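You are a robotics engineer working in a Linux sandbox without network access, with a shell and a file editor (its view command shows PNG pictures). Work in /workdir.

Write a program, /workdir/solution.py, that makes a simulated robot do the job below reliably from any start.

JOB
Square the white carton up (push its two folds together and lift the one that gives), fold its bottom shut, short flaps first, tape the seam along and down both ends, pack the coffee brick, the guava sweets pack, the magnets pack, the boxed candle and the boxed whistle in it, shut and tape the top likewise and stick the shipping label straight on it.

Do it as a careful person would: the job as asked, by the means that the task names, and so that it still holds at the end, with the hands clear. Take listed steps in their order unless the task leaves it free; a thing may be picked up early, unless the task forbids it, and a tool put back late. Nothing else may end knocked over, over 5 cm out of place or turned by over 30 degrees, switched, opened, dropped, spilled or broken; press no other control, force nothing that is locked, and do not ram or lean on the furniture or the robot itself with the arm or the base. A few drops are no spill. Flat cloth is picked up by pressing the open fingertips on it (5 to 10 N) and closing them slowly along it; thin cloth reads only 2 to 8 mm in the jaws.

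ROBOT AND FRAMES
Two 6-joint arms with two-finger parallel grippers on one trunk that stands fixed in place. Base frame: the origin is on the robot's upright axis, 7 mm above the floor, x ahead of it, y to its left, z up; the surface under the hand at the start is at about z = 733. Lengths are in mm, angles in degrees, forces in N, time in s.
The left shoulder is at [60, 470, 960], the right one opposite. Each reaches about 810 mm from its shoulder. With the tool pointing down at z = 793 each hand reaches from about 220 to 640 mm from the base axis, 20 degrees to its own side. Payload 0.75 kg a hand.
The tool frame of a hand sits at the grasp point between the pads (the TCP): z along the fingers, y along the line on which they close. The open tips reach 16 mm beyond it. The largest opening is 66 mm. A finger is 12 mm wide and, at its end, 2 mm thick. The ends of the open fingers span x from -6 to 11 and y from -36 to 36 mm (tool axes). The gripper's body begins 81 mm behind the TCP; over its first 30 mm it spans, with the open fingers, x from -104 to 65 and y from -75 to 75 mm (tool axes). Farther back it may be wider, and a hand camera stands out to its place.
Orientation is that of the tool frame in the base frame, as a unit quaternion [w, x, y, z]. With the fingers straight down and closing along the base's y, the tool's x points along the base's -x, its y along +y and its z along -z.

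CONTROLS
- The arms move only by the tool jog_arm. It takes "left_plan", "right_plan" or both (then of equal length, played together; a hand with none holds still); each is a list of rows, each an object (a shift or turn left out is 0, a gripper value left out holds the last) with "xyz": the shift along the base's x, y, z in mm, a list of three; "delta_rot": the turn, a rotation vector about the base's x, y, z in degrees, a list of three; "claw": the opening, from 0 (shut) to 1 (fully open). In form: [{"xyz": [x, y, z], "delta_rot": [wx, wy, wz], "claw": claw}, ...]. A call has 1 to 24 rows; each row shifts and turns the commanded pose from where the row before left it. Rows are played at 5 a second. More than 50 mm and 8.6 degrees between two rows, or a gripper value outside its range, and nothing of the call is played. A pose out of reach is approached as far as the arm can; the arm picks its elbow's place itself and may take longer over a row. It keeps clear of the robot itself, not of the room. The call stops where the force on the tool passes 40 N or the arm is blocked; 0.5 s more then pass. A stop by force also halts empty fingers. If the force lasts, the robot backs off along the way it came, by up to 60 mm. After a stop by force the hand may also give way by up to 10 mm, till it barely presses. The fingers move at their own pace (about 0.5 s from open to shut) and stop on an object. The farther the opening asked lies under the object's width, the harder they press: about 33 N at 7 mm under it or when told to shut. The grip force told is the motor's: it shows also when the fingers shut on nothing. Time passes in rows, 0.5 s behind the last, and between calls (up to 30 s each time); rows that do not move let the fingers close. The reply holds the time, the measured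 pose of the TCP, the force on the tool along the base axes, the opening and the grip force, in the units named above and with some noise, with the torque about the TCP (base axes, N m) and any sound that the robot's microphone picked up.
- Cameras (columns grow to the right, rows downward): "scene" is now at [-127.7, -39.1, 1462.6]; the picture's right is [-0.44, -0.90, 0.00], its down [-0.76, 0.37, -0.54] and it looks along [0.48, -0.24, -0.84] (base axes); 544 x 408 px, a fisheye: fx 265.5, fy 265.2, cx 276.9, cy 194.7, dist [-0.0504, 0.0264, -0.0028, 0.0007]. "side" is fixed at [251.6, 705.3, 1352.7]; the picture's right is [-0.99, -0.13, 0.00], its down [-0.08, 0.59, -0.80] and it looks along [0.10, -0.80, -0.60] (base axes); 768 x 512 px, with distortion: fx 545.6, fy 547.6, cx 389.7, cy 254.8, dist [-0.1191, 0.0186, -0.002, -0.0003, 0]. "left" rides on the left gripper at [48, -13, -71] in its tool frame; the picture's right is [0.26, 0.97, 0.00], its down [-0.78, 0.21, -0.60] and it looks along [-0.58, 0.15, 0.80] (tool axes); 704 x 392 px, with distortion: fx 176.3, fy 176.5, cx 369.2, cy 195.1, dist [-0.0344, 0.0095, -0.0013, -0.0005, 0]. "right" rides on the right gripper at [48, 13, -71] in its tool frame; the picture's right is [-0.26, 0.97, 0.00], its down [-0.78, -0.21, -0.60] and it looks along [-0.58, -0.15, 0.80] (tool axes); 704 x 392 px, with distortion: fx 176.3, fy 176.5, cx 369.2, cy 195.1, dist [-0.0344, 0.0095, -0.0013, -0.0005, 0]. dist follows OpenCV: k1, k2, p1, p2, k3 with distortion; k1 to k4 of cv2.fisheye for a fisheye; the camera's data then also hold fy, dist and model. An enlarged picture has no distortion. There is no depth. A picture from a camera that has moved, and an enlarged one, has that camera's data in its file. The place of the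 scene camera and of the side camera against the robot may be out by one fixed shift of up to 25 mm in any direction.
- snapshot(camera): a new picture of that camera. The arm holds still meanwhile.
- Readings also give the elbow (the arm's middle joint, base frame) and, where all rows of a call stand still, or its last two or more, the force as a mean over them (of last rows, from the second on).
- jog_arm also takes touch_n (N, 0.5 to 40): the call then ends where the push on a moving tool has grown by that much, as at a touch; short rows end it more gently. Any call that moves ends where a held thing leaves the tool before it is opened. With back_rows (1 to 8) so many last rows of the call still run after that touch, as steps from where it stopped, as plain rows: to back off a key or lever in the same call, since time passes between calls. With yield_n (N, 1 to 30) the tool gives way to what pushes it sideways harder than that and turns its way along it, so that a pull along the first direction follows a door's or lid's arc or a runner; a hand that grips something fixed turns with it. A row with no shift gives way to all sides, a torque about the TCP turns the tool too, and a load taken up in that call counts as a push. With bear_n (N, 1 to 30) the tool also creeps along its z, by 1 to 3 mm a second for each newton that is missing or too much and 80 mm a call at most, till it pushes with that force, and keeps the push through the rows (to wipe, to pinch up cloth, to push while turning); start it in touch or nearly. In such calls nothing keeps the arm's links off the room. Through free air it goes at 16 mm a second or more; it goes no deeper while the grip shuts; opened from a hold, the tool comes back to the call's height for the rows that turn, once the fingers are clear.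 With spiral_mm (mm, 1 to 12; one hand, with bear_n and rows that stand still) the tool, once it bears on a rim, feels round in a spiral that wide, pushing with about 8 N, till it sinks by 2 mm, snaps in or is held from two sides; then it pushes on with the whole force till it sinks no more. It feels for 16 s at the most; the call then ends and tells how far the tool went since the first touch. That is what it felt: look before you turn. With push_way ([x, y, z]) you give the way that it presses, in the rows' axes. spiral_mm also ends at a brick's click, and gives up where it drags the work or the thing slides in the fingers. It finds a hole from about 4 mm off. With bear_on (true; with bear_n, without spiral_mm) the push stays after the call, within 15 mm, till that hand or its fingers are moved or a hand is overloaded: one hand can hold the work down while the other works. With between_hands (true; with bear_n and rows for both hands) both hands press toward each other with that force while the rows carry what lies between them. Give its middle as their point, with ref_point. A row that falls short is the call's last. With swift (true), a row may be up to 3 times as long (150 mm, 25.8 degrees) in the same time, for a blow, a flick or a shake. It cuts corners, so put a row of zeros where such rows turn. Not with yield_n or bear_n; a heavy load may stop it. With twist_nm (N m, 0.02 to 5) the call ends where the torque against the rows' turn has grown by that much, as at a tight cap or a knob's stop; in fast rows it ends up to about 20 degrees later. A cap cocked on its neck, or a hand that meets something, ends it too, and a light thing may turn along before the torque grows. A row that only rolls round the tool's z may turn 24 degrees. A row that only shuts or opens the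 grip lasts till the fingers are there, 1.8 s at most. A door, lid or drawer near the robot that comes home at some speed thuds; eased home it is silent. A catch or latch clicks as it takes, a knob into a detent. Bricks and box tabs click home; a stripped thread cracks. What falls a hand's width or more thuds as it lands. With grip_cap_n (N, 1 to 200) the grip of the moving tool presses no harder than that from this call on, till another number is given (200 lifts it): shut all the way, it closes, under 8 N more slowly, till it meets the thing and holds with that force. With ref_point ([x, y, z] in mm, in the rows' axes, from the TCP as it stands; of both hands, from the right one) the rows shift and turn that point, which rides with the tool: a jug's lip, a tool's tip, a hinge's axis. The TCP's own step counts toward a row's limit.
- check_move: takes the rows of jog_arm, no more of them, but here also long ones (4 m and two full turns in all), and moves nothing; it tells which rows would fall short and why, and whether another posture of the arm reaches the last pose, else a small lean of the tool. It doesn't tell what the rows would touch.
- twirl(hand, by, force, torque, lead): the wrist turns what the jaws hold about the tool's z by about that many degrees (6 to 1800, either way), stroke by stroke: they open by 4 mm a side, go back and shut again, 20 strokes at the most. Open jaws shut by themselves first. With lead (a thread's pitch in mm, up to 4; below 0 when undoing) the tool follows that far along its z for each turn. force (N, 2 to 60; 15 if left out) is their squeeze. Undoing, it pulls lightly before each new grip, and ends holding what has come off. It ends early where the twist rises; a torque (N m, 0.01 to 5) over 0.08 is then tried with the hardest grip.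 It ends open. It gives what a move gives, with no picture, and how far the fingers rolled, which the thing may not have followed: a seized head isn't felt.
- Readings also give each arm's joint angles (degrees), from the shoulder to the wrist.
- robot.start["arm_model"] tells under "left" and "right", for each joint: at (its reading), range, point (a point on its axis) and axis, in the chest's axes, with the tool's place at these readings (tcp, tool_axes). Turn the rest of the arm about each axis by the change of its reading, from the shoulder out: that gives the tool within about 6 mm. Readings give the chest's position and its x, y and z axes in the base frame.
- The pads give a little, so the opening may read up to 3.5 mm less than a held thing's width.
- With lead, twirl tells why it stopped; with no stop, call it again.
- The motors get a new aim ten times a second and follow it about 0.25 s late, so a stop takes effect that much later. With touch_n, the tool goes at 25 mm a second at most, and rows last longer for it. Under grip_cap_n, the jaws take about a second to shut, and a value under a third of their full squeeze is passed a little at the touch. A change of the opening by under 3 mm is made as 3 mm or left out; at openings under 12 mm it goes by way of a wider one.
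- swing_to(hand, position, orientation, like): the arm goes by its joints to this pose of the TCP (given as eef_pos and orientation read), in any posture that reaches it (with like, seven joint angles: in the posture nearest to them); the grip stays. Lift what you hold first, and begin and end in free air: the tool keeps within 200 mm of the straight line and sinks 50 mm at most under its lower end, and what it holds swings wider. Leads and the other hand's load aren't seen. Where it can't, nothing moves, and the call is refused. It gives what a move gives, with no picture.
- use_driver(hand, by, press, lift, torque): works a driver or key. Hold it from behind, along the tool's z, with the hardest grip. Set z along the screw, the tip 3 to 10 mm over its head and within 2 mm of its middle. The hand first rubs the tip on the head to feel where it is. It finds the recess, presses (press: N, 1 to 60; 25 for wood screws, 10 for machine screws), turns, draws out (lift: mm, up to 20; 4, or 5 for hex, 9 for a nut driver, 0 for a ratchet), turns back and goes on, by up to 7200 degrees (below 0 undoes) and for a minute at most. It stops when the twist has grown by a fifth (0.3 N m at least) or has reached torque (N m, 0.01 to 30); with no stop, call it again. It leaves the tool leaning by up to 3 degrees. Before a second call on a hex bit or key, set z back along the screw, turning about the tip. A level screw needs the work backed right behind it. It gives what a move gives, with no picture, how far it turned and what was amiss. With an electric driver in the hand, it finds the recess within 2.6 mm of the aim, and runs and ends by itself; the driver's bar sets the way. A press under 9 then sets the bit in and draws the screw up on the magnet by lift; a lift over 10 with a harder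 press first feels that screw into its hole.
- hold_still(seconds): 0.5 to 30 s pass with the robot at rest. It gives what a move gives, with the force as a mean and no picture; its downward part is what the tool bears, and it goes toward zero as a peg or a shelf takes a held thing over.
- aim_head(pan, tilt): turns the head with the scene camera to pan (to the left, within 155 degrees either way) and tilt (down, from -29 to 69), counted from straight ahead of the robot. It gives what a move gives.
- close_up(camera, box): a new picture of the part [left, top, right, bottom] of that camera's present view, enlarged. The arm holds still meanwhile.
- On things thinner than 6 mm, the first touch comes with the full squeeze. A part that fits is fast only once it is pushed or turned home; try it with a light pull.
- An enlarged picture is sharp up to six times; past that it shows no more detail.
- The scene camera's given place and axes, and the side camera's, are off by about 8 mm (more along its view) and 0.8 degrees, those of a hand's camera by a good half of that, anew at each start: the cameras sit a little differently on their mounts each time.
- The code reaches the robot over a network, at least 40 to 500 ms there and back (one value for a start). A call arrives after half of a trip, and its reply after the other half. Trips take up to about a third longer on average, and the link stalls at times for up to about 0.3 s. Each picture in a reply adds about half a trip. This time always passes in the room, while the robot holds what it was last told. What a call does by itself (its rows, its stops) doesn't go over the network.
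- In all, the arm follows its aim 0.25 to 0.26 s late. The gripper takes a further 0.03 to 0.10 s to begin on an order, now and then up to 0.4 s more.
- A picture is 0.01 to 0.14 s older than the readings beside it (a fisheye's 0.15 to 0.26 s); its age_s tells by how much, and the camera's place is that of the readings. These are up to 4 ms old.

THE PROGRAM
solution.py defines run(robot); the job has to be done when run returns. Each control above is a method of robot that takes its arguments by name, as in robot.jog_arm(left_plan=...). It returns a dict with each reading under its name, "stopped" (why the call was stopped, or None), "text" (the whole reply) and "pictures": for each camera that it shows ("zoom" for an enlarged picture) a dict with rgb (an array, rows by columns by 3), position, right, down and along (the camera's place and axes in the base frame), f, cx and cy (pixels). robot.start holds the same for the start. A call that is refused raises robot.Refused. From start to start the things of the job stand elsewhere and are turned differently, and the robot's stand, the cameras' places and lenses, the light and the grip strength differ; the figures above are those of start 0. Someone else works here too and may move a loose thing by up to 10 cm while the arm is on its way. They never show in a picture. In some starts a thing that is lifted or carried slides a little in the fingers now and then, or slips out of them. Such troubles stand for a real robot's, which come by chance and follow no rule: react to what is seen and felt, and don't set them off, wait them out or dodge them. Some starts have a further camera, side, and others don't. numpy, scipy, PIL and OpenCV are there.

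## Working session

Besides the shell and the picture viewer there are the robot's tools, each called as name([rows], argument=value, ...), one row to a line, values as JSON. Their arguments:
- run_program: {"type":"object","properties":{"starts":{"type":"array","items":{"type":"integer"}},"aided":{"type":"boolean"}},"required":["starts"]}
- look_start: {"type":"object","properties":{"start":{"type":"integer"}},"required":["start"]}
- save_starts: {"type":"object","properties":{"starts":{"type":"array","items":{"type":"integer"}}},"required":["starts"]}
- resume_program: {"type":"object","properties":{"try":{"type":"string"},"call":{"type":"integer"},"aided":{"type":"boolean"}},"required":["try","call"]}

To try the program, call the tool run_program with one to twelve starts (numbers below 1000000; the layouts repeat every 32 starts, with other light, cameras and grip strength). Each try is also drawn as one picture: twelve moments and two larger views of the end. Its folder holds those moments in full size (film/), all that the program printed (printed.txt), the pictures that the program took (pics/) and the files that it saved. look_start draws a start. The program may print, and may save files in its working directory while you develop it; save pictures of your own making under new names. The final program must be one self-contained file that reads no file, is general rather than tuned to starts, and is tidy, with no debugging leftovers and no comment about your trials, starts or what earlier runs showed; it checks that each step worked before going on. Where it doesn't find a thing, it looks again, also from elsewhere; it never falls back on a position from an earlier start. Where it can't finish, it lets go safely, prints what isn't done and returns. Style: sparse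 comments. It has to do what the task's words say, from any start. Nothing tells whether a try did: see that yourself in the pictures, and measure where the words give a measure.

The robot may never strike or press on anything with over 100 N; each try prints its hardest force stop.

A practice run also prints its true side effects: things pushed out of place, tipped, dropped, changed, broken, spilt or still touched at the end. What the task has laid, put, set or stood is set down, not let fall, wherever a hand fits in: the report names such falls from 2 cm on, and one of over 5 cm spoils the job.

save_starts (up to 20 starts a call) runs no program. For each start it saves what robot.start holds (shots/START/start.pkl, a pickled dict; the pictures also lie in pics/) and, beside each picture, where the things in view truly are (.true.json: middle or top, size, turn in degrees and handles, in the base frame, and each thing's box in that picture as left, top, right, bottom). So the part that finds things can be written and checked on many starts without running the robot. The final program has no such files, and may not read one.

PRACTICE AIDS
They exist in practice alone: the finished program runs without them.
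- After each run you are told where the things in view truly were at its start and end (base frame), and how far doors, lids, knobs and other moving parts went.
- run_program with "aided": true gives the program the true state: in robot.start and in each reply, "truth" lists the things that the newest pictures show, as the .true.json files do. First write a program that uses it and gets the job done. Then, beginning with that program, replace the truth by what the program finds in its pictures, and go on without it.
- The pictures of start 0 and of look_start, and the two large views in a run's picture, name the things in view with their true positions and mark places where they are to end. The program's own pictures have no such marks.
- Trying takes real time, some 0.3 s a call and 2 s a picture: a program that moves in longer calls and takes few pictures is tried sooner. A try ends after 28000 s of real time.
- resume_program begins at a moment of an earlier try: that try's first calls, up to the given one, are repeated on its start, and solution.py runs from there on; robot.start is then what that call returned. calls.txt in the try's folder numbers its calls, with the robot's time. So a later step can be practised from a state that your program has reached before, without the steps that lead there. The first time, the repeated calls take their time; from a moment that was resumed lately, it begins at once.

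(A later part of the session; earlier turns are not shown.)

```bash
cd /workdir && cat src/s_pack.py src/t_label.py src/u_main.py
```

```text
# ---------------------------------------------------------------- packing

SLOTS = {"coffee brick": (57, -37, 0), "guava sweets pack": (-55, -37, 0), "boxed candle": (55, 40, 0),
         "boxed whistle": (-40, 40, 0), "magnets pack": (55, -37, 36)}
GENTLE_GRIP = 12


def thing_grip(size, turn, pitch, along=0, askew=0, lean=0):
    """The tool in a thing's frame. Fingers that come askew or leaning turn the thing as they close."""
    height = TIP * cos(pitch) + 8 * abs(sin(pitch)) + max(size[2] - 20, 7, 33 * abs(sin(lean)) + 2)
    return pose([along * size[0], 0, height - size[2] / 2], rz(turn + askew) @ rx(lean) @ ry(pitch) @ DOWN)


def hold_thing(arm, grip, size):
    centres = [(x * (size[0] - size[1]) / 2, 0, 0) for x in (-1, 0, 1)]
    arm.held = np.c_[apply(inv(grip), centres), [norm(size[1:]) / 2] * 3]


def slot_pose(name, size, turn, lean):
    """A thing in the carton's frame, tipped toward the middle on its inner edge so that the hand fits in."""
    row = np.sign(SLOTS[name][1])
    edge = SLOTS[name] + vec(0, -row * size[1] / 2, 1.5 * BOARD - HALF_HEIGHT + 1)
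    return pose(edge, rx(row * lean)) @ pose(size * [0, row, 1] / 2, rz(turn))


def ways_to_grip(job, arm, place, size, boxes, *choices):
    return ranked(arm, lambda *c: from_above(place @ thing_grip(size, *c), 70), choices, boxes, OPENING, touching=job.furniture()[:1])


def ways_to_lift(job, thing, arms, boxes):
    """Lists of (arm, grip, joints over the thing), from plain grips to those for a thing at the end of the reach."""
    place, size = thing
    turns = range(0, 360, 90 if size[0] < OPENING - 5 else 180)

    def fits(arm, hold):
        q = arm.postures(place @ thing_grip(size, *hold))[0]
        return not any(hold[3:]) or gaps(*arm_spheres(arm, q, OPENING), [(place, size)]).min() > -2

    def cost(score, hold):
        return np.abs(hold[1:]) @ [1 / 15, 15, 1 / 6, 1 / 4] - min(score, 8)

    for choices in (((0, 180), range(-60, 61, 15), (0, -0.2, 0.2), [0], [0]),
                    (turns, range(-60, 61, 15), (0, -0.2, 0.2), (0, -12, 12, -24, 24), (0, -9, 9, -17, 17, -22, 22))):
        ways = []
        for arm in arms:
            found = ways_to_grip(job, arm, place, size, boxes, *choices)
            found = sorted((w for w in found if w[0] > -3 and fits(arm, w[1])), key=lambda w: cost(*w[:2]))
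            ways += [(arm, hold, q) for _, hold, q in found[:4]]
        yield ways


def ways_into_carton(job, name, C):
    """For each arm and pitch of the grip with which a thing goes into its slot: the score and how it lies there."""
    size, boxes = job.things[name][1], carton_boxes(C)
    walls = [job.platform] + boxes[::3] + boxes[1::3]
    ways = {}
    for arm, pitch in itertools.product(job.body.arms, range(-30, 31, 10)):
        def way(*lie):
            return from_above(C @ slot_pose(name, size, *lie) @ thing_grip(size, 0, pitch), 200 - SLOTS[name][2])
        found = ranked(arm, way, [(0, 180), (16, 19)], walls, size[1] + 8)
        if found and found[0][0] > -9:
            ways[arm, pitch] = found[0]
    return ways


def packing_plan(job, name, place, ways, boxes):
    """Score, arm, grip, joints over the thing and lie in the slot, for a thing that lies at this place."""
    plans = [(min(score - 6, fit) + 0.2 * fit, arm, grip, q, ((lie[0] + grip[0]) % 360, lie[1]))
             for (arm, pitch), (fit, lie, there) in ways.items()
             for score, grip, q in ways_to_grip(job, arm, place, job.things[name][1], boxes, (0, 180), [pitch])
             if score > 0 and q[4] * there[4] > 0]
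    return max(plans, key=lambda plan: plan[0], default=None)


def pick(job, name, arm, hold, q):
    body = job.body
    job.park(body.other(arm))
    job.fly((arm, q, OPENING))
    place, size = job.see_thing(name, arm)
    grip = thing_grip(size, *hold)
    body.line(arm, shifted(place @ grip, size[2] * Z), step=15)
    body.settle(arm)
    body.line(arm, place @ grip, step=8)
    body.settle(arm, within=6, tries=2)
    body.grip(arm, 0, grip_cap_n=GENTLE_GRIP)
    log("picked", name, arm.width, err(arm))
    if not -9 < arm.width - size[0 if hold[0] % 180 else 1] < 4 + 10 * any(hold[3:]):
        raise Failed(f"the {name} is not in the fingers")
    grip = thing_grip(size, *hold[:3])
    hold_thing(arm, grip, size)
    job.carried = name, arm, grip
    body.line(arm, shifted(arm.target, 70 * Z), step=15)
    return grip


def put(job, name, arm, grip, place, height):
    body, size = job.body, job.things[name][1]
    job.fly((arm, from_above(place @ grip, height), None), without=[name])
    body.settle(arm, within=2.5)
    grip = job.see_held(name, arm, grip)
    body.line(arm, *from_above(shifted(place @ grip, 25 * Z), height - 25), step=15)
    body.line(arm, place @ grip, step=5, learn=False)
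    body.grip(arm, arm.width + 9)
    arm.held, job.carried = Arm.held, None
    job.things[name] = place, size
    body.line(arm, shifted(place @ grip, height * Z), step=15)
    trace_thing(job, name, place, arm)


def free_spots(job, name, xs, ys, z, keep_free):
    """Poses for a thing outside these boxes, with room for fingers beside it and beside the others; the handiest first."""
    size = job.things[name][1]
    solid = job.room("carton", name)[2:]
    keep_free = keep_free + [(T, s + [0, 44, 0]) for other, (T, s) in job.things.items() if other != name]
    grid = list(itertools.product(np.linspace(-0.5, 0.5, 5), np.linspace(-0.5, 0.5, 5), [0]))
    poses = np.array([pose([x, y, z + size[2] / 2], rz(turn)) for x, y, turn in itertools.product(xs, ys, range(-90, 90, 15))])

    def spread(extent):
        return (extent * grid) @ poses[:, :3, :3].swapaxes(1, 2) + poses[:, None, :3, 3]

    foot, fingers = spread(size + 12), spread(vec(40, size[1] + 50, 0))
    room = np.min([gaps(foot, 0, solid + keep_free), gaps(fingers, 0, solid), job.inland(foot) - 6], (0, 2))
    outward = poses[:, :3, 3] - job.body.left.shoulder
    scores = np.minimum(room, 12) - np.abs(wrap(heading(poses[:, :3, 0].T) - heading(outward.T), 180)) / 30 - norm(outward[:, :2] - [270, -50], axis=1) / 25
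    return [poses[k] for k in np.argsort(-scores) if room[k] > 0]


def drag_thing(job, name):
    """Slides a thing that the fingers cannot get around to where they can."""
    place, size = job.things[name]
    boxes = job.room(name)[1:]

    def way(by, turn, pitch, lean):
        press = fingertip(apply(place, size * Z / 2), rz(heading(by) + turn) @ rx(lean) @ ry(pitch) @ DOWN)
        return from_above(press, 45) + from_above(shifted(press, by), 45)[::-1]

    shifts = [rz(head) @ X * length for length in (50, 80) for head in range(0, 360, 30)]
    for by in sorted(shifts, key=lambda by: norm(place[:2, 3] + by[:2] - [380, place[1, 3]])):
        if min(distance_between((shifted(place, by * k), size), boxes) for k in (0.5, 1)) > 5:
            for arm in job.body.arms:
                ways = ranked(arm, way, [[by], (0, 180), (0, -10, 10), (0, -5, 5)], boxes, 30)
                if ways and ways[0][0] > -3 and any(ways_to_lift(job, (shifted(place, by), size), [arm], boxes)):
                    log("plan drag", name[:9], arm.name, ways[0][:2])
                    job.park(job.body.other(arm))
                    job.fly((arm, ways[0][2], 30))
                    place, size = job.see_thing(name, arm)
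                    job.body.settle(arm)
                    press_and_slide(job.body, {arm: way(*ways[0][1])}, 6)
                    job.things[name] = shifted(place, by), size
                    job.see_thing(name, arm, anywhere=True)
                    return True
    return False


def move_aside(job, name, C, ways, keep_free):
    """Sets a thing down outside these boxes: where it can be packed from, or else where the left hand gets it."""
    place, size = job.things[name]
    boxes = job.room(name)[1:]
    if not any(ways_to_lift(job, (place, size), job.body.arms, boxes)):
        return drag_thing(job, name)

    def nearer(T):
        return np.diff(norm([T[:3, 3], place[:3, 3]] - job.body.left.shoulder, axis=1)) > 40

    later = job.room("carton", name)[1:] + carton_boxes(C)
    carton = [(T, s + 20) for T, s in carton_boxes(job.carton, job.upper, job.lower, job.skew)]
    on_table = free_spots(job, name, range(250, 620, 15), range(-200, 560, 15), job.table, keep_free + carton)
    ready = (T for T in on_table[::len(on_table) // 150 + 1] if packing_plan(job, name, T, ways, later))
    handy = [T for T in on_table[:60:5] if nearer(T) or distance_between((place, size), keep_free + carton) < 0]
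    between_hands = partial(free_spots, job, name, range(250, 400, 30), range(-75, 91, 30))
    relays = between_hands(job.table, carton)
    if job.skew > 75:
        relays += [T for T in between_hands(job.table + 12, []) if job.on_flat_carton(T, 45)]
    spots = [*itertools.islice(ready, 12), *handy, *filter(nearer, relays[::len(relays) // 25 + 1])]
    goals = [T @ pose(R=rz(turn)) for T in spots for turn in (0, 180)]
    for lifts in ways_to_lift(job, (place, size), job.body.arms, boxes):
        for T, (arm, hold, q) in itertools.product(goals, lifts):
            if any(score > 0 and q[4] * there[4] > 0 for score, _, there in ways_to_grip(job, arm, T, size, boxes, *[[c] for c in hold[:3]])):
                log("plan aside", name[:9], arm.name, hold, ii(place[:2, 3]), ii(T[:2, 3]))
                put(job, name, arm, pick(job, name, arm, hold, q), T, 70)
                job.see_thing(name, arm, anywhere=True)
                return True
    return False


def make_room(job):
    """Moves the things that lie in the way of the work, or that could not be got at later."""
    C, W = [carton_pose(x, y, job.table + UPRIGHT, head) for x, y, head in (job.places["packing"], job.places["work"])]
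    area = squaring_area(job, job.places["squaring"])
    area += [patch(job, job.places["work"], 300, 230), patch(job, job.places["packing"], 310, 290, (0, -10))]
    ways = {name: ways_into_carton(job, name, C) for name in SLOTS}

    def misplaced(name):
        thing, others = job.things[name], job.room("carton", name)[1:]
        return distance_between(thing, area) < 0 or not (
            any(ways_to_lift(job, thing, [job.body.left], others + carton_boxes(C)))
            or packing_plan(job, name, thing[0], ways_into_carton(job, name, W), others + carton_boxes(W)))

    for _ in range(12):
        names = sorted(SLOTS, key=lambda name: norm(job.things[name][0][:3, 3] - job.carton[:3, 3]))
        if not any(misplaced(name) and move_aside(job, name, C, ways[name], area) for name in names):
            break
    log("plan left", [n for n in SLOTS if misplaced(n)])


def pack_one(job):
    """Packs the next thing that a hand can take to its slot, or else moves one to where it can."""
    names = [name for name in SLOTS if name in job.things and (not SLOTS[name][2] or "coffee brick" in job.packed)]
    ways = {name: ways_into_carton(job, name, job.carton) for name in names}
    for name in names:
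        place, size = job.things[name]
        plan = packing_plan(job, name, place, ways[name], job.room(name)[1:])
        if plan:
            score, arm, hold, q, lie = plan
            log("plan", name[:9], arm.name[0], hold, round(score))
            grip = pick(job, name, arm, hold, q)
            put(job, name, arm, grip, job.see_carton() @ slot_pose(name, size, *lie), 200 - SLOTS[name][2])
            job.packed[name] = job.things.pop(name)
            return True
    return any(move_aside(job, name, job.carton, ways[name], []) for name in names)
# ---------------------------------------------------------------- the label

LABEL_SPOT = vec(0, 36, 0)
LABEL_PINCH = vec(-44, 0, 0)
LABEL_DROOP = 37
LABEL_CHOICES = (0, 10, -10), (22, 30), (90, -90)


def label_pinch(label, head, pitch, roll):
    """The way to the label's overhanging end, and the way on which it peels off."""
    grip = label @ fingertip(LABEL_PINCH, pointing(head, pitch, roll))
    return [backed(grip, 35), grip, shifted(backed(grip, 45), 75 * Z)]


def dab(lid, x, z, lean):
    return lid @ fingertip(LABEL_SPOT + [x, 0, z], pointing(180, lean))


def dabs(lid, lean):
    return [dab(lid, x, z, lean) for x, z in ((45, 40), (45, 0), (-48, 0), (-48, 30))]


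def way_to_label(job, place):
    """Score, choice and joints of the best pinch from which the label gets onto the carton at this place."""
    (left, right), lid = job.body.arms, moved_to(job.lid, place)
    boxes = job.room("carton", "label") + carton_boxes(moved_to(job.carton, place), job.upper, job.lower)
    ways = []
    for score, choice, q in ranked(right, partial(label_pinch, job.label), LABEL_CHOICES, boxes, 30):
        laid = [label_pinch(lid @ pose(LABEL_SPOT + by), *choice)[1] for by in ((16, 0, 100), (0, 0, 0), (-160, 0, 100))]
        if right.joints(laid, np.sign(q[4])) is not None and entry(left, dabs(shifted(lid, vec(12, -25, 0)), 45)) is not None:
            ways.append((min(score, 12) - abs(choice[0]) / 3 - distance_from(job.carton, place) / 100, choice, q))
    return max(ways, key=lambda way: way[0], default=(-99, None, None))


def take_label(job):
    body, (left, right) = job.body, job.body.arms
    x, y, head = place_of(job.carton)
    places = [(x, y, head)] + [(job.places["packing"][0] + 15, y, head) for y in range(-80, 131, 30)]
    bring(job, slide_carton, max(places, key=lambda place: way_to_label(job, place)[0]), 25)
    job.park(left)
    _, choice, q = way_to_label(job, place_of(job.carton))
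    log("plan label", ii(place_of(job.carton)), _, choice)
    job.fly((right, q, 30))
    before, grip, off = label_pinch(job.see_label(right), *choice)
    body.line(right, before)
    body.settle(right)
    body.line(right, grip, step=6)
    body.settle(right)
    body.grip(right, 0, grip_cap_n=200)
    job.label_grip = inv(job.label) @ grip
    right.held = np.c_[apply(inv(job.label_grip), [(-15, 0, -15), (15, 0, -35)]), (42, 42)]
    body.line(right, off, step=5, learn=False)


def over_spot(job, back, height):
    return job.lid @ pose(LABEL_SPOT + [back, 0, height]) @ job.label_grip


def lay_label(job):
    """The label's free end meets the lid first; the hand keeps hold of the other."""
    body, right, at = job.body, job.body.right, partial(over_spot, job)
    job.see_carton()
    job.fly((right, [at(-160, 100), at(16, 100), at(0, 5), at(-50, 10)], None))
    body.settle(right)
    if not succeeds(job.see_held_label) and succeeds(job.see_label):
        job.label_grip = None
        raise Failed("the label stayed on its feeder")
    body.line(right, at(16, 100), at(16, 80), step=10)
    body.settle(right)
    job.label_laid, right.held = True, Arm.held
    body.line(right, at(16, 55), at(9, 40), at(3, 20), at(0, 7), step=4, learn=False)
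    trace_label(job, "laid")


def press_label(job):
    """In dabs, since wiping would drag the carton along."""
    body, (left, right) = job.body, job.body.arms
    (lean,), q = easiest(left, partial(dabs, job.lid), [(45, 55, 65)], job.room("carton"), 44)
    at = partial(dab, job.lid, lean=lean)

    def press(x):
        body.line(left, shifted(left.target, 12 * Z), at(x, 12), at(x, 0), step=7, learn=False)
        body.play(stroke(left, [at(x, 0)] * 2, push=pushing(-8 * Z)))

    job.fly((left, q, 44))
    press(45)
    press(22)
    if not right.opening:
        body.line(right, over_spot(job, 0, 9), learn=False)
        body.grip(right, 8)
        body.line(right, over_spot(job, -32, 10), step=4, learn=False)
        body.line(right, over_spot(job, -100, 80))
    for x in (0, -24, -48):
        press(x)
    body.line(left, at(-48, 30))
    trace_label(job, "done")
# ---------------------------------------------------------------- the job


def survey(job):
    job.survey()
    choose_places(job)


def open_carton(job):
    if lying(job.carton) and (abs(job.skew) > 12 or max(job.upper[0], job.lower[0]) < 20):
        bring(job, slide_carton, job.places["squaring"], 16)
        square_up(job)


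def stand_up(job):
    open_carton(job)
    if lying(job.carton):
        lift_carton(job, job.places["work"])


def shut_flaps(job):
    work = job.places["work"]
    if job.lower.any() and job.upper.max() < 15:
        bring(job, drag_open_carton, work, 14)
    if job.upper.min() < CREASED:
        return_gun(job)
        bring(job, lift_carton, work, 32)
        fold_flaps(job)
    if distance_from(job.carton, work) > 45:
        return_gun(job)
        bring(job, slide_carton, work, 22)


def tape_seam(job):
    left, right = job.body.arms
    if not job.tape_laid:
        shut_flaps(job)
        if not job.gun_held:
            pick_gun(job)
        if right.load and right.width > DEEP_WIDTH:
            pass_gun(job)
        if left.load:
            take_gun_deep(job)
        lay_tape(job)
        job.tape_laid = True
    return_gun(job)
    face_ends(job)
    taped, job.tape_laid = seam_is_taped(job), False
    if not taped:
        raise Failed("the tape does not cover the seam and both ends")


def fill(job):
    """What only the right hand reaches is packed with the carton on that side."""
    for place in "packing", "work", "packing":
        bring(job, drag_open_carton, job.places[place], 35)
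        for _ in range(15):
            if not job.things:
                return
            if not pack_one(job):
                break
    raise Failed(f"no hand can take the {next(iter(job.things))} to the carton")


def stick_label(job):
    if job.label_grip is None:
        take_label(job)
    if not job.label_laid:
        lay_label(job)
    press_label(job)
    job.park()
    if abs(heading(job.see_stuck_label()[:3, 0])) > 12:
        raise Failed("the label is not straight")


def tidy_up(job):
    return_gun(job)
    ready_gun(job, 35)
    job.park()


STEPS = {"find the things": survey, "make room": make_room, "square the carton up": open_carton, "stand it up": stand_up,
         "fold its bottom shut": shut_flaps, "tape its bottom": tape_seam, "turn it over": turn_over, "pack it": fill,
         "fold its top shut": shut_flaps, "tape its top": tape_seam, "stick the label on": stick_label, "put the tape gun back": tidy_up}


def let_go(job):
    """Frees the hands that hold nothing aloft, and backs them off."""
    body = job.body
    body.call("hold_still", seconds=1)
    for arm in body.arms:
        if arm.opening > 0 or arm.width < 6 and (arm.load or job.label_grip is None):
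            arm.held, arm.load, arm.bends = Arm.held, None, Arm.bends
        if not len(arm.held) and joint_distance(arm.aim, PARKED) > 10:
            body.grip(arm, 55 if 1 < arm.width < 6 else min(arm.width + 12, OPENING))
            any(succeeds(partial(body.line, arm, T, step=12)) for T in (backed(arm.target, 60), shifted(arm.target, 60 * Z)))


def recover(job):
    let_go(job)
    with suppress(Failed):
        job.see_carton(by=fit_flaps)
    if job.carried and len(job.carried[1].held):
        put(job, *job.carried, job.things[job.carried[0]][0], 70)
    job.carried = None
    job.park()
    job.look_round()


def attempt(job, step, tries=6):
    for k in range(tries):
        try:
            if k:
                recover(job)
            return step(job)
        except Failed as trouble:
            log("TROUBLE", trouble, where(trouble))
            if k == tries - 1:
                raise trouble


def give_up(job):
    for action in (recover, return_gun, let_go, Job.park):
        succeeds(partial(action, job))


def run(robot):
    job, to_do = None, list(STEPS)
    try:
        body = Body(robot)
        job = Job(body, calibrate(body))
        while to_do:
            attempt(job, STEPS[to_do[0]])
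            del to_do[0]
    except Failed as trouble:
        if job:
            give_up(job)
        print(f"Not done: {', '.join(to_do)} ({trouble}).")
```

```bash
cd /workdir && cat src/r_tape.py
```

```text
# ---------------------------------------------------------------- taping

GUN_BOXES = [((-88, -17, 24), (128, 24, 48)), ((66, 0, 29), (176, 128, 58))]
GUN_SPHERES = np.array([(x, -17, 29, 20) for x in range(-140, -20, 22)]
                       + [(36 + 28 * cos(a), 8 + 28 * sin(a), 29, 33) for a in range(0, 360, 60)]
                       + [(141, -52, 15, 16), (141, -52, 43, 16), (110, -40, 29, 32)])
ROLLER = vec(141, -52, 29)
ROLLER_RADIUS = 12.0
DEEP_WIDTH = 19.5  # the fingers are hollow behind their pads


def handle_grip(x, z, slant=0):
    """The tool in the gun's frame (x to the roller, z up from its side plate)."""
    return pose([x, -17, z], ry(-slant) @ rx(180)) @ pose([-3.5, 0, -6.6])


TIP_GRIP, SAGGED_GRIP, DEEP_GRIP = handle_grip(-46, 17), handle_grip(-50, 16, 47), handle_grip(-65, -28)
END_GRIP = fingertip([-120, -17, 36], np.eye(3))


def gun_spheres(*grips):
    return np.vstack([Arm.held] + [np.c_[apply(inv(grip), GUN_SPHERES[:, :3]), GUN_SPHERES[:, 3]] for grip in grips])


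def hold_gun(arm, *grips):
    arm.held = gun_spheres(*grips)
    arm.load = (4, apply(inv(grips[0]), [20, -5, 25])) if grips else None


def way_to_handle(job, grip, height):
    """Joints high over a grip, and the poses from there down: ahead of the platform, as the gun needs it, and straight."""
    edge = apply(job.platform[0], job.platform[1] / 2)
    ahead = max(0, edge[0] + 135 - grip[0, 3])

    def way(lean):
        stations = (1.7, ahead, height), (1.2, ahead, 60), (1, ahead, 0), (1, 0, 0), (1.2, 0, 60)
        return [shifted(grip @ pose(R=rx(lean * k)), vec(x, 0, z)) for k, x, z in stations]

    (lean,), q = easiest(job.body.right, way, [(12, -12, 18, -18)], [], 50, enough=4)
    return q, *way(lean)


def gun_distance(job, T):
    return norm(offset(T, job.gun_home) * [1, 1, 1, 2, 2, 2]) + 10 * acos(T[2, 2])


def gun_rests(job):
    """Free places for the tape gun that are nearer to how it lay at first than it is now, the nearest first."""
    corners, boxes = np.vstack([solid.pieces[:, 0] for solid in GUN_SOLIDS]), job.room("tape gun")[1:]
    spots = [job.gun_home[:2, 3], job.gun[:2, 3], *itertools.product(range(360, 600, 70), range(-500, 100, 90))]
    turns = [job.gun_home[:3, :3] @ rz(turn) @ rx(roll) for turn in range(0, 360, 45) for roll in (0, 30, -30, 90, -90)]
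    rests = [pose([*spot, job.table + 5 - (corners @ R[2]).min()], R) for spot in spots for R in turns]
    for T in sorted(rests, key=partial(gun_distance, job)):
        centres = apply(T, GUN_SPHERES[:, :3])
        free = min(gaps(centres, GUN_SPHERES[:, 3], boxes).min(), job.inland(centres[6:]).min()) > 0
        if (free or T is rests[0]) and gun_distance(job, T) < 0.8 * gun_distance(job, job.gun):
            yield T


def right_gun(job):
    """Takes a fallen tape gun by whichever faces of its handle a hand gets at, and lays it down in a better way."""
    body, boxes = job.body, job.room("tape gun")

    def grip(x, roll, slant, turn, lean=0):
        return pose([x, -17, 29], rx(roll + lean) @ ry(slant) @ rz(turn) @ rx(180)) @ pose([-3.5, 0, 0])

    def way(gun, *hold):
        T = gun @ grip(*hold)
        return [backed(T, 70), T, shifted(T, gun[:3, 0] * [50, 50, 0] + 170 * Z)]

    def plans():
        choices = (-60, -85), range(0, 360, 90), (0, -25, 25, -50, 50), (0, 180), (0, -15, 15)
        roll_box = job.gun @ pose(GUN_BOXES[1][0]), vec(*GUN_BOXES[1][1])
        lifts = sorted(((np.abs(hold) @ [0.05, 0, 0.1, 0, 0.2] - min(score, 6), arm, hold, q) for arm in body.arms
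                        for score, hold, q in ranked(arm, partial(way, job.gun), choices, boxes + [roll_box], 56) if score > -3), key=lambda lift: lift[0])
        for rest in gun_rests(job):
            for _, arm, hold, q in lifts[:40]:
                if any(score > -3 and q[4] * there[4] > 0 for score, _, there in ranked(arm, partial(way, rest, *hold[:4]), [], boxes, 44)):
                    yield rest, arm, hold, q
        raise Failed("no hand gets at the fallen tape gun")

    rest, arm, hold, q = next(plans())
    log("plan gun", arm.name, hold, ii(offset(job.gun_home, job.gun)), ii(offset(job.gun_home, rest)))
    job.park(body.other(arm))
    job.fly((arm, q, 56))
    before, at, over = way(job.see_gun(arm), *hold)
    body.line(arm, before, backed(at, 35), step=15)
    body.settle(arm)
    body.line(arm, at, step=6, learn=False)
    body.grip(arm, 0, grip_cap_n=200)
    if not 15 < arm.width < 40:
        raise Failed("the tape gun's handle is not in the fingers")
    T, job.gun = grip(*hold[:4]), None
    arm.held = gun_spheres(T, T @ pose(R=ry(-47 * cos(hold[1] + hold[3]))))
    body.line(arm, over, step=10, learn=False)
    before, at, over = way(rest, *hold[:4])
    job.fly((arm, [over, at, before], None))
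    body.line(arm, at, step=7, learn=False)
    body.play(Stroke(arm, [arm.aim] * 8, np.linspace(arm.width - 4, 46, 8)), learn=False)
    arm.held, job.gun = Arm.held, rest
    body.line(arm, before)


def ready_gun(job, within):
    for _ in range(5):
        if gun_distance(job, job.see_gun(anywhere=True)) < within:
            return
        right_gun(job)
    raise Failed("the tape gun does not lie where it was")


def pick_gun(job):
    body, right = job.body, job.body.right
    left_at = job.gun
    if left_at is not None and gun_distance(job, left_at) < 35:  # it belongs where someone else may have put it since
        job.gun_home = job.see_gun(anywhere=True) @ inv(left_at) @ job.gun_home
    ready_gun(job, 70)
    right.bends = (-1,)
    job.fly((right, way_to_handle(job, job.gun @ TIP_GRIP, 230)[0], 50))
    _, high, low, clear, grip, over = way_to_handle(job, job.see_gun(right) @ TIP_GRIP, 230)
    body.line(right, over)
    body.line(right, shifted(grip, 12 * Z), step=12)
    body.settle(right)
    body.grip(right, 32)
    body.line(right, grip, step=5, learn=False)
    body.grip(right, 0, grip_cap_n=200)
    if not 17 < right.width < 36:
        raise Failed("the tape gun's handle is not in the fingers")
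    hold_gun(right, SAGGED_GRIP)
    body.line(right, clear, low, high, step=12)


def pass_gun(job):
    """The fingertips alone let the gun twist, so the left hand holds it while the right takes it deeper."""
    body, (left, right) = job.body, job.body.arms
    gun = pose([290, job.carton[1, 3] + 275, 1110], pointing(97, 0)) @ inv(DEEP_GRIP)
    job.fly((left, [backed(gun @ END_GRIP, 110), gun @ END_GRIP], OPENING), (right, [gun @ TIP_GRIP @ pose(R=ry(-11))], None))
    body.grip(right, 0, grip_cap_n=13)
    body.grip(right, 0, grip_cap_n=200)
    hold_gun(right, TIP_GRIP)
    body.line(right, gun @ TIP_GRIP)
    body.settle(left, right)
    gun = right.pose @ inv(job.see_held_gun(right, TIP_GRIP, (0, 20, 40)))
    body.line(left, backed(gun @ END_GRIP, 45), gun @ END_GRIP, step=15)
    body.settle(left)
    body.grip(left, 0, grip_cap_n=200)
    if not 17 < left.width < 28:
        raise Failed("the left hand did not get the tape gun")
    hold_gun(left, END_GRIP)
    hold_gun(right)
    body.play(Stroke(left, [left.aim] * 3), Stroke(right, [right.aim] * 3, 55))


def take_gun_deep(job):
    body, (left, right) = job.body, job.body.arms
    for further in (0, 2, 4):
        gun = left.pose @ inv(job.see_held_gun(left, END_GRIP))
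        way = [gun @ handle_grip(-73 - further, z) for z in (90, 10, -28)]  # past a post on the gun's side plate
        if norm(offset(right.pose, way[1])) > 60:
            job.fly((right, way, 50))
        body.line(right, *way[1:], step=8, width=42)
        body.settle(right, within=2.5, tries=2)
        body.grip(right, 28)
        body.line(right, gun @ DEEP_GRIP, step=5, learn=False)
        body.grip(right, 0, grip_cap_n=200)
        log("deep", right.width, ii(right.force))
        if 9 < right.width < 14 + further:
            break
        body.grip(right, 42)
    else:
        raise Failed("the right hand did not get the tape gun back")
    hold_gun(left)
    hold_gun(right, DEEP_GRIP)
    body.play(Stroke(left, [left.aim] * 3, OPENING), Stroke(right, [right.aim] * 3))
    body.line(left, backed(left.target, 80))


def press_seam(job, farthest):
    """The open left hand comes down astride the seam, and slides the carton till the right hand reaches the farthest pose."""
    body, left = job.body, job.body.left

    def at(z):
        between_edges = FLAP / 2 * (sin(job.upper[3]) - sin(job.upper[1]))
        return job.lid @ fingertip([60, between_edges * (z > 0), z], pointing(180, 58))

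    job.fly((left, [at(95), at(0)], OPENING))
    job.see_carton()
    body.line(left, at(80))
    body.settle(left)
    body.line(left, at(25), step=8, learn=False)
    body.line(left, at(0), step=6, push=pushing(-12 * Z))
    job.upper[:] = 90
    away = (job.places["work"] - place_of(job.carton)) * [1, 1, 0]
    away *= norm(away) > 25
    for _ in range(4):
        lack = norm(apply(job.lid @ farthest, -HAND * Z) + away - body.right.shoulder) + 7 - REACH
        away -= (lack > 0) * (lack + 4) * job.lid[:3, 0]
        if norm(away) < 3:
            break
        start = left.pose
        body.line(left, shifted(left.target, away), step=6, push=pushing(4 * unit(away) - 12 * Z))
        job.carton, away = shifted(job.carton, (left.pose - start)[:3, 3]), 0 * away
    job.see_carton(left, by=fit_flaps)
    if job.upper.min() < 75:
        raise Failed("a flap stands open beside the hand")


def lay_tape(job):
    body, (left, right) = job.body, job.body.arms
    lid, grip, wall = moved_to(job.lid, job.places["work"]), DEEP_GRIP, HALF_LENGTH + BOARD / 2 + ROLLER_RADIUS

    def at(x, z, lean):
        return lid @ pose([x, 0, z], ry(lean) @ axes(Y, -X)) @ pose(-ROLLER) @ grip

    def roll(*places, push=None, step=4):
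        push = push and pushing(lid[:3, :3] @ vec(push[0], 0, push[1]), apply(inv(grip), ROLLER))
        heard = body.line(right, *[at(*place) for place in places], step=step, push=push, learn=False)
        trace_gun(job, grip)
        return heard

    def corner(head, pitch, turn, z=0):
        return job.lid @ fingertip([100, -62, z], pointing(head, pitch, turn))

    def sight():
        """Under a load the handle rocks about its length, so that turn is not made up for."""
        body.settle(right, tries=3)
        with suppress(Failed):
            seen = job.see_held_gun(right, grip)
            return pose(ROLLER, rx(1 - offset(DEEP_GRIP, seen)[3])) @ pose(-ROLLER) @ seen
        return grip

    course = [(-wall - 50, 90, -15), (-wall - 15, -55, -20), (-wall, 25, 0), (100, 12, 10), (wall + 12, 22, 40), (wall + 6, -12, 50)]
    job.fly((right, [at(*place) for place in course], None))
    press_seam(job, inv(lid) @ at(*course[-1]))
    lid = job.lid
    if right.track(through([right.target] + [at(*place) for place in course])) is None:
        raise Failed("the tape gun does not reach along the seam")
    roll((-wall - 35, 40, -20), (-wall - 25, -55, -20), step=15)
    for force in (7, 9, 12):
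        grip = sight()
        roll((-wall - 2, -55, -20))
        if "rip" in roll(*[(-wall + 8, -55, -20)] * 4, (-wall + 8, -22, -20), push=(force, 0)):
            break
        roll((-wall - 25, -22, -20), (-wall - 25, -55, -20), step=8)
    else:
        raise Failed("the tape does not stick to the carton")
    roll((-wall + 8, -8, -20), push=(force, 0))
    roll((-wall - 4, 0, -20), (-wall - 2, 28, -10), (-106, 26, 5), step=6)
    grip = sight()
    roll((-106, 12, 5), step=3)
    roll((-106, 12, 5), (-106, 12, 5), (-35, 12, 5), push=(0, -7), step=5)
    body.line(left, shifted(left.target, lid[:3, :3] @ vec(40, 0, 50)))
    sweep = right.track(through([right.target] + [at(*place) for place in course[3:]], 40, 14))
    choice, q = easiest(left, lambda *c: [corner(*c, 30), corner(*c)], [(100, 115, 130, 145), (20, 35), (-40, 0)],
                        job.room("carton"), 0, [arm_spheres(right, q, 20) for q in sweep],
                        carton_boxes(job.carton, job.upper, job.lower))
    job.fly((left, q, 0))
    body.line(left, corner(*choice), step=6, learn=False)
    body.play(stroke(left, [corner(*choice)] * 2, push=pushing(-12 * Z)))
    roll((100, 12, 10), (120, 12, 20), push=(0, -7), step=7)
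    lid = lid @ pose(-5 * Y)  # on this wall the gun twists toward the robot
    roll((120, 22, 20), *course[4:], step=6)
    heard, x = "", wall
    while heard.count("rip") < 2 and "snap" not in heard and x > wall - 20:  # no harder than it takes, or the gun twists off the seam
        rips = heard.count("rip")
        heard += roll((x, -12, 50), (x, -18 - 24 * rips, 50), push=(-4, 0), step=3)
        x -= 3 if heard.count("rip") == rips else 2
    for lean, force in (50, 3), (38, 4), (28, 5), (28, 9), (18, 9):
        if "snap" not in heard:
            heard += roll((x, -42, lean), push=(-force, 0))
    roll((wall + 25, -42, 30), (wall + 25, 70, 10), step=10)
    body.line(left, corner(*choice, 40))


def return_gun(job):
    body, right = job.body, job.body.right
    if body.left.load:
        take_gun_deep(job)
    if not right.load:
        return
    grip = job.gun_home @ DEEP_GRIP
    q, high, low, clear, down, over = way_to_handle(job, shifted(grip, (job.table + TIP + 4 - grip[2, 3]) * Z), 200)
    hold_gun(right, DEEP_GRIP, handle_grip(-65, -28, 25) if right.width < DEEP_WIDTH else SAGGED_GRIP)
    job.fly((right, q, None))
    body.line(right, low, shifted(clear, 20 * Z), step=9)
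    hold_gun(right)
    job.gun = job.gun_home
    body.line(right, clear, down, step=4, learn=False)
    body.play(Stroke(right, [right.aim] * 16, np.repeat([13, 16, 19, 22, 25, 28, 36, 44], 2)), learn=False)
    body.line(right, over, high)
    right.bends = Arm.bends
    job.see_gun(anywhere=True)


def face_ends(job):
    def facing(arm, roll, aside):
        return [job.lid @ pose(HALF_LENGTH * arm.side * X, rz(aside)) @ pose([108 * arm.side, 0, 80], pointing(90 + 90 * arm.side, 50, roll))]

    choices = (0, 90, 180, -90), (0, 25, -25)
    job.fly(*[(a, easiest(a, partial(facing, a), choices, job.room(), OPENING)[1], OPENING) for a in job.body.arms])


def seam_is_taped(job):
    """Even where it glares, tape is browner than the board beside it."""
    job.see_carton()
    pictures = [job.look(camera, "tape", apply(job.lid, box_corners([290, 130, 120]))) for camera in CAMERAS]
    stretches = [((x, 0, 1), (x + 38, 0, 1)) for x in range(-114, 114, 38)]
    stretches += [((x, 0, z), (x, 0, z - 18)) for x in (-HALF_LENGTH - 4, HALF_LENGTH + 4) for z in (-12, -32)]

    def contrast(picture, stretch):
        points = apply(job.lid, np.linspace(*stretch, 6)[:, None] + np.outer([-10, 10, -44, 44], Y))
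        red, _, blue = np.float32(picture.sample(points)).T
        brown = np.median((red - blue) / (red + blue + 20), 1)
        return (brown[:2].mean() - brown[2:].mean()) * (picture.hidden(points).mean() < 0.3)

    trace_tape(job, pictures, [[contrast(picture, stretch) for stretch in stretches] for picture in pictures])
    return all(max(contrast(picture, stretch) for picture in pictures) > 0.06 for stretch in stretches)
```

```bash
cd /workdir && cat src/o_carry.py; cat tools/build.py | head -60; cat exp/full.py exp/e2.py; cat tools/s.sh tools/l.sh
```

```text
# ---------------------------------------------------------------- moving the carton

LYING, STANDING, UPRIGHT = HALF_WIDTH + BOARD / 2, HALF_HEIGHT + FLAP, HALF_HEIGHT + BOARD / 2


def carton_pose(x, y, z, head, roll=0):
    return pose([x, y, z], rz(head) @ rx(roll))


def place_of(C):
    return vec(*C[:2, 3], heading(C[:3, 0]))


def moved_to(C, place):
    return pose([*place[:2], C[2, 3]], rz(place[2] - heading(C[:3, 0])) @ C[:3, :3])


def distance_from(C, place):
    return norm(offset(C, moved_to(C, place)) * [1, 1, 0, 0, 0, 4])


def wall_grip(C, side, spot, turn, off=0):
    """Both fingertips on an end wall. They hold only when the fingers are nearly square to it."""
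    R = C[:3, :3] @ rx(turn) @ axes(-side * X, -side * Y)
    return fingertip(apply(C, [side * (HALF_LENGTH + BOARD + off), *spot]), R @ ry(-9 * R[2, 0]))


def carry_course(table, start, goal):
    height = table + 215 if start[4] != goal[4] else goal[2] + 20
    corners = [start, [*start[:2], height, *start[3:]], [*goal[:2], height, *goal[3:]], goal + 15 * np.eye(5)[2], goal]
    course = [start]
    for a, b, pace in zip(corners, np.array(corners[1:]), (1, 1.4, 1, 0.25)):
        course += list(np.linspace(a, b, int(max(norm((b - a)[:3]) / 16, norm((b - a)[3:]) / 5) / pace) + 2)[1:])
    return [carton_pose(*state) for state in course]


def carry(job, goal, spot, opening):
    """Lifts the carton by its end walls and sets it down at goal (x, y, z, heading, roll)."""
    body, C = job.body, job.carton

    def plan():
        return carry_course(job.table, vec(*C[:3, 3], heading(C[:3, 0]), 90 * round(C[2, 1])), vec(*goal))

    def both(poses, offs=None):
        body.play(*[stroke(a, [wall_grip(T, a.side, spot, turns[a], off) for T in poses for off in offs or [0]],
                           push=None if offs else [pushing(-11 * a.side * T[:3, 0]) for T in poses]) for a in body.arms], learn=False)

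    course, turns, entries = plan(), {}, []
    for arm in body.arms:
        def way(turn):
            return [wall_grip(C, arm.side, spot, turn, 30)] + [wall_grip(T, arm.side, spot, turn) for T in course[::-3][::-1]]
        (turns[arm],), q = easiest(arm, way, [range(0, 360, 15)], job.room("carton"), opening)
        entries.append((arm, q, opening))
    job.fly(*entries)
    C = job.see_carton()
    course = plan()
    both([C], (30, 30))
    body.settle(*body.arms, within=2.5)
    both([C], (24, 18, 12, 8, 4, 0))
    both([C] + course)
    job.carton = course[-1]
    both(course[-1:], (0, 5, 12, 20, 30))
    if lying(job.see_carton(anywhere=True, by=search_carton)) != lying(course[-1]):
        raise Failed("the carton did not turn with the hands")


def lift_carton(job, place):
    """Sets the carton on end; if it lies, with its creased flap up."""
    x, y, head = place
    if lying(job.carton):
        carry(job, [x, y, job.table + STANDING, head - 2, -180 * job.lower.any()], (4, 0), OPENING)
    else:
        carry(job, [x, y, job.carton[2, 3], head, 0], (0, 10), 50)


def turn_over(job):
    x, y, head = job.places["packing"]
    if not lying(job.carton) and not job.lower.any():
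        bring(job, slide_carton, job.places["work"], 50)
        carry(job, [x, y, job.table + LYING, head, -90], (-40, 5), 50)
    if lying(job.carton):
        bring(job, slide_carton, job.places["packing"], 70)
        carry(job, [x + 10, y, job.table + (STANDING if job.lower.any() else UPRIGHT), head, -180], (-40, -26), 50)
    if not job.lower.any():
        raise Failed("the carton does not stand on its bottom")


def rim_pinch(side, lean, turn, height=0):
    """The fingers on either face of an upright long flap, from above and clear of the short one."""
    along = min(100, HALF_LENGTH - 30 * sin(lean) / cos(lean))
    return fingertip([side * along, side * HALF_WIDTH, STANDING - 24 + height], ry(side * lean) @ rz(turn) @ DOWN)


def drag_open_carton(job, place):
    body, C = job.body, job.carton
    holds, entries = {}, []
    for arm in body.arms:
        def way(*hold):
            pinch = rim_pinch(arm.side, *hold)
            return from_above(C @ pinch, 50) + from_above(moved_to(C, place) @ pinch, 55)[::-1]
        hold, q = easiest(arm, way, [(15, 30, 45, 58), (0, 180)], job.room("carton"), 50)
        holds[arm] = partial(rim_pinch, arm.side, *hold)
        entries.append((arm, q, 50))
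    job.fly(*entries)
    C = job.see_carton()
    course = [C] + between(C, moved_to(C, place), 8, 1.5)
    body.lines(*[(a, C @ holds[a]()) for a in body.arms], step=12)
    body.play(*[Stroke(a, [a.aim] * 4, 0) for a in body.arms], learn=False, grip_cap_n=200)
    if min(a.width for a in body.arms) < 1:
        raise Failed("a hand missed the carton's flap")
    body.play(*[stroke(a, [T @ holds[a]() for T in course]) for a in body.arms], learn=False)
    job.carton = course[-1]
    body.play(*[Stroke(a, [a.aim] * 3, 50) for a in body.arms], learn=False)
    body.lines(*[(a, job.carton @ holds[a](55)) for a in body.arms], step=15)


def press_and_slide(body, ways, force):
    """Each arm's way leads down onto a thing, along the table and up again."""
    body.lines(*[(a, w[1]) for a, w in ways.items()], step=10, learn=False)
    body.play(*[Stroke(a, [a.aim] * 2, push=pushing(-force * Z)) for a in ways])
    goals = {a: nudged(a.pose, offset(w[1], w[2])) for a, w in ways.items()}
    for _ in range(4):
        short = {a: offset(a.pose, goals[a]) * [1, 1, 0, 0, 0, 1] for a in ways}
        rows = int(max(map(norm, short.values())) / 7 + 0.5)
        paths = {a: a.track([nudged(a.target, short[a] * k) for k in np.linspace(0, 1, rows + 1)]) for a in ways}
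        if not rows or any(path is None for path in paths.values()):
            break
        body.play(*[Stroke(a, paths[a], push=pushing(-force * Z)) for a in ways])
    body.lines(*[(a, w[3]) for a, w in ways.items()])


def slide_carton(job, place):
    """The hands press on the flat or the shut carton and take it along. It takes both to turn it."""
    body, C = job.body, job.carton
    flat, boxes = job.skew > 45, job.room("carton")[1:]
    top = job.table + 10 if flat else C[2, 3] + (LYING if lying(C) else UPRIGHT)
    force, half, turns, rise = (12, 170, range(0, 360, 45), 45) if flat else (10 + 6 * job.lower.any(), 100, (0, 180), 85)

    def way(goal, along, turn, lean):
        press = fingertip([along, 0, 0], rz(turn) @ ry(lean) @ DOWN)
        start, end = [carton_pose(*at[:2], top, at[2]) @ press for at in (place_of(C), goal)]
        return from_above(start, rise) + from_above(end, rise)[::-1]

    def ways_for(arm, goal, spots):
        return [(score - abs(choice[1] - spots[0]) / 15, arm, choice, q)
                for score, choice, q in ranked(arm, way, ([goal], spots, turns, (-10, 10)), boxes, OPENING)]

    def worth(ways):
        spheres = [arm_spheres(arm, q, OPENING) for _, arm, _, q in ways]
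        return min([way[0] for way in ways] + [gap_between(*pair)[0] - 15 for pair in itertools.combinations(spheres, 2)], default=-99)

    def turning_to(x, y, _):
        return itertools.product(*[ways_for(a, (x, y, place[2]), a.side * half * vec(0.8, 1)) for a in body.arms])

    def shifting_to(x, y, _):
        return ([way] for a in body.arms for way in ways_for(a, (x, y, here[2]), (0, -40, 40, -80, 80)))

    def plans():
        if abs(place[2] - here[2]) > 2:
            yield turning_to(*place)
        if abs(place[2] - here[2]) > 5 and not flat:
            yield turning_to(*here)
            yield shifting_to(job.places["work"][0] - 10, -70, 0)
        yield shifting_to(*place)

    here = place_of(C)
    ways = next((ways for ways in (max(plan, key=worth, default=[]) for plan in plans()) if worth(ways) > -16 + 7 * len(ways)), None)
    if not ways:
        raise Failed("no hand reaches to slide the carton")
    log("plan slide", [(w[1].name, round(w[0]), w[2]) for w in ways])
    entries = {arm: q for _, arm, _, q in ways}
    job.fly(*[(a, entries.get(a, PARKED), OPENING) for a in body.arms])
    C = job.see_carton()
    body.lines(*[(arm, way(*choice)[0]) for _, arm, choice, _ in ways])
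    body.settle(*entries, within=2.5)
    press_and_slide(body, {arm: way(*choice) for _, arm, choice, _ in ways}, force)
    job.carton = moved_to(C, ways[0][2][0])


def bring(job, move, place, within):
    for _ in range(4):
        if distance_from(job.carton, place) <= within:
            return
        move(job, place)
        job.see_carton(anywhere=True)
    if distance_from(job.carton, place) > 2 * within:
        raise Failed("the carton does not come to its place")
import os,sys,glob,base64,re
src='\n\n'.join(open(f).read() for f in sorted(glob.glob('/workdir/src/*.py')))
res='None'
if len(sys.argv)>2:
    f=sorted(glob.glob(f'/workdir/runs/{sys.argv[2]+("" if "start" in sys.argv[2] else "*")}/ck_{sys.argv[3]}_*.pkl'))[0]; n=int(re.findall(r'_(\d+).pkl',f)[0])
    res='(%r,%d)'%(base64.b64encode(open(f,'rb').read()).decode(),n); print('resume',f.split('/')[3],n,len(res))
out=src+open('/workdir/exp/harness.py').read()+open('/workdir/exp/lib1.py').read()+open(f'/workdir/exp/{sys.argv[1]}.py').read()+'\nTRIES=%s\nSTOP=%s\nRESUME='%(os.environ.get('TRIES',3),os.environ.get('STOP','len(STEPS)'))+res+'\n'
compile(out,'solution.py','exec'); open('/workdir/solution.py','w').write(out)
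CK='survey room square stand fold1 tape1 flip pack fold2 tape2 label tidy'.split()
def main(robot,st):
    if st is None:
        b=Body(robot); job=TJob(b,calibrate(b)); k=-1
    else: b,job,k=st
    for k in range(k+1,STOP):
        try: attempt(job,list(STEPS.values())[k],TRIES)
        except Failed: give_up(job); raise
        if not k: gauge(job); log('plan',job.places)
        checkpoint(CK[k],(b,job,k))
def main(robot,st):
    b,job,k=st
    tape_seam(job)
#!/bin/bash
# summary of runs: last checkpoint + troubles
for d in /workdir/runs/$1*; do echo "== $(basename $d) $(grep CHECKPOINT $d/log.txt | tail -${2:-2} | awk '{printf "%s:%s ",$4,$1}')"; grep -E "TROUBLE|GAVE UP [^F]|FAILED|thud" $d/log.txt | grep -vE "${X:-^$}" | sed -E 's/^([0-9]+) t[0-9]+/\1/; s/TROUBLE //; s/a move was stopped: //; s/; the commanded pose is now the measured one//; s/\(the readings are from after the stop\)//; s/([a-z_>]+):[0-9]+>/\1>/g' | cut -c1-${W:-190} | head -${N:-7}; done
#!/bin/bash
# l.sh run from to
awk -v a=$2 -v b=$3 '$1>=a && $1<=b' /workdir/runs/$1/log.txt | grep -vE "${X:-easiest|see_label|see_gun|TEXT..stopped}" | sed -E 's/ t[0-9]+//; s/np.float64//g; s/ \(the readings.*one//' | cut -c1-${W:-140}
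```

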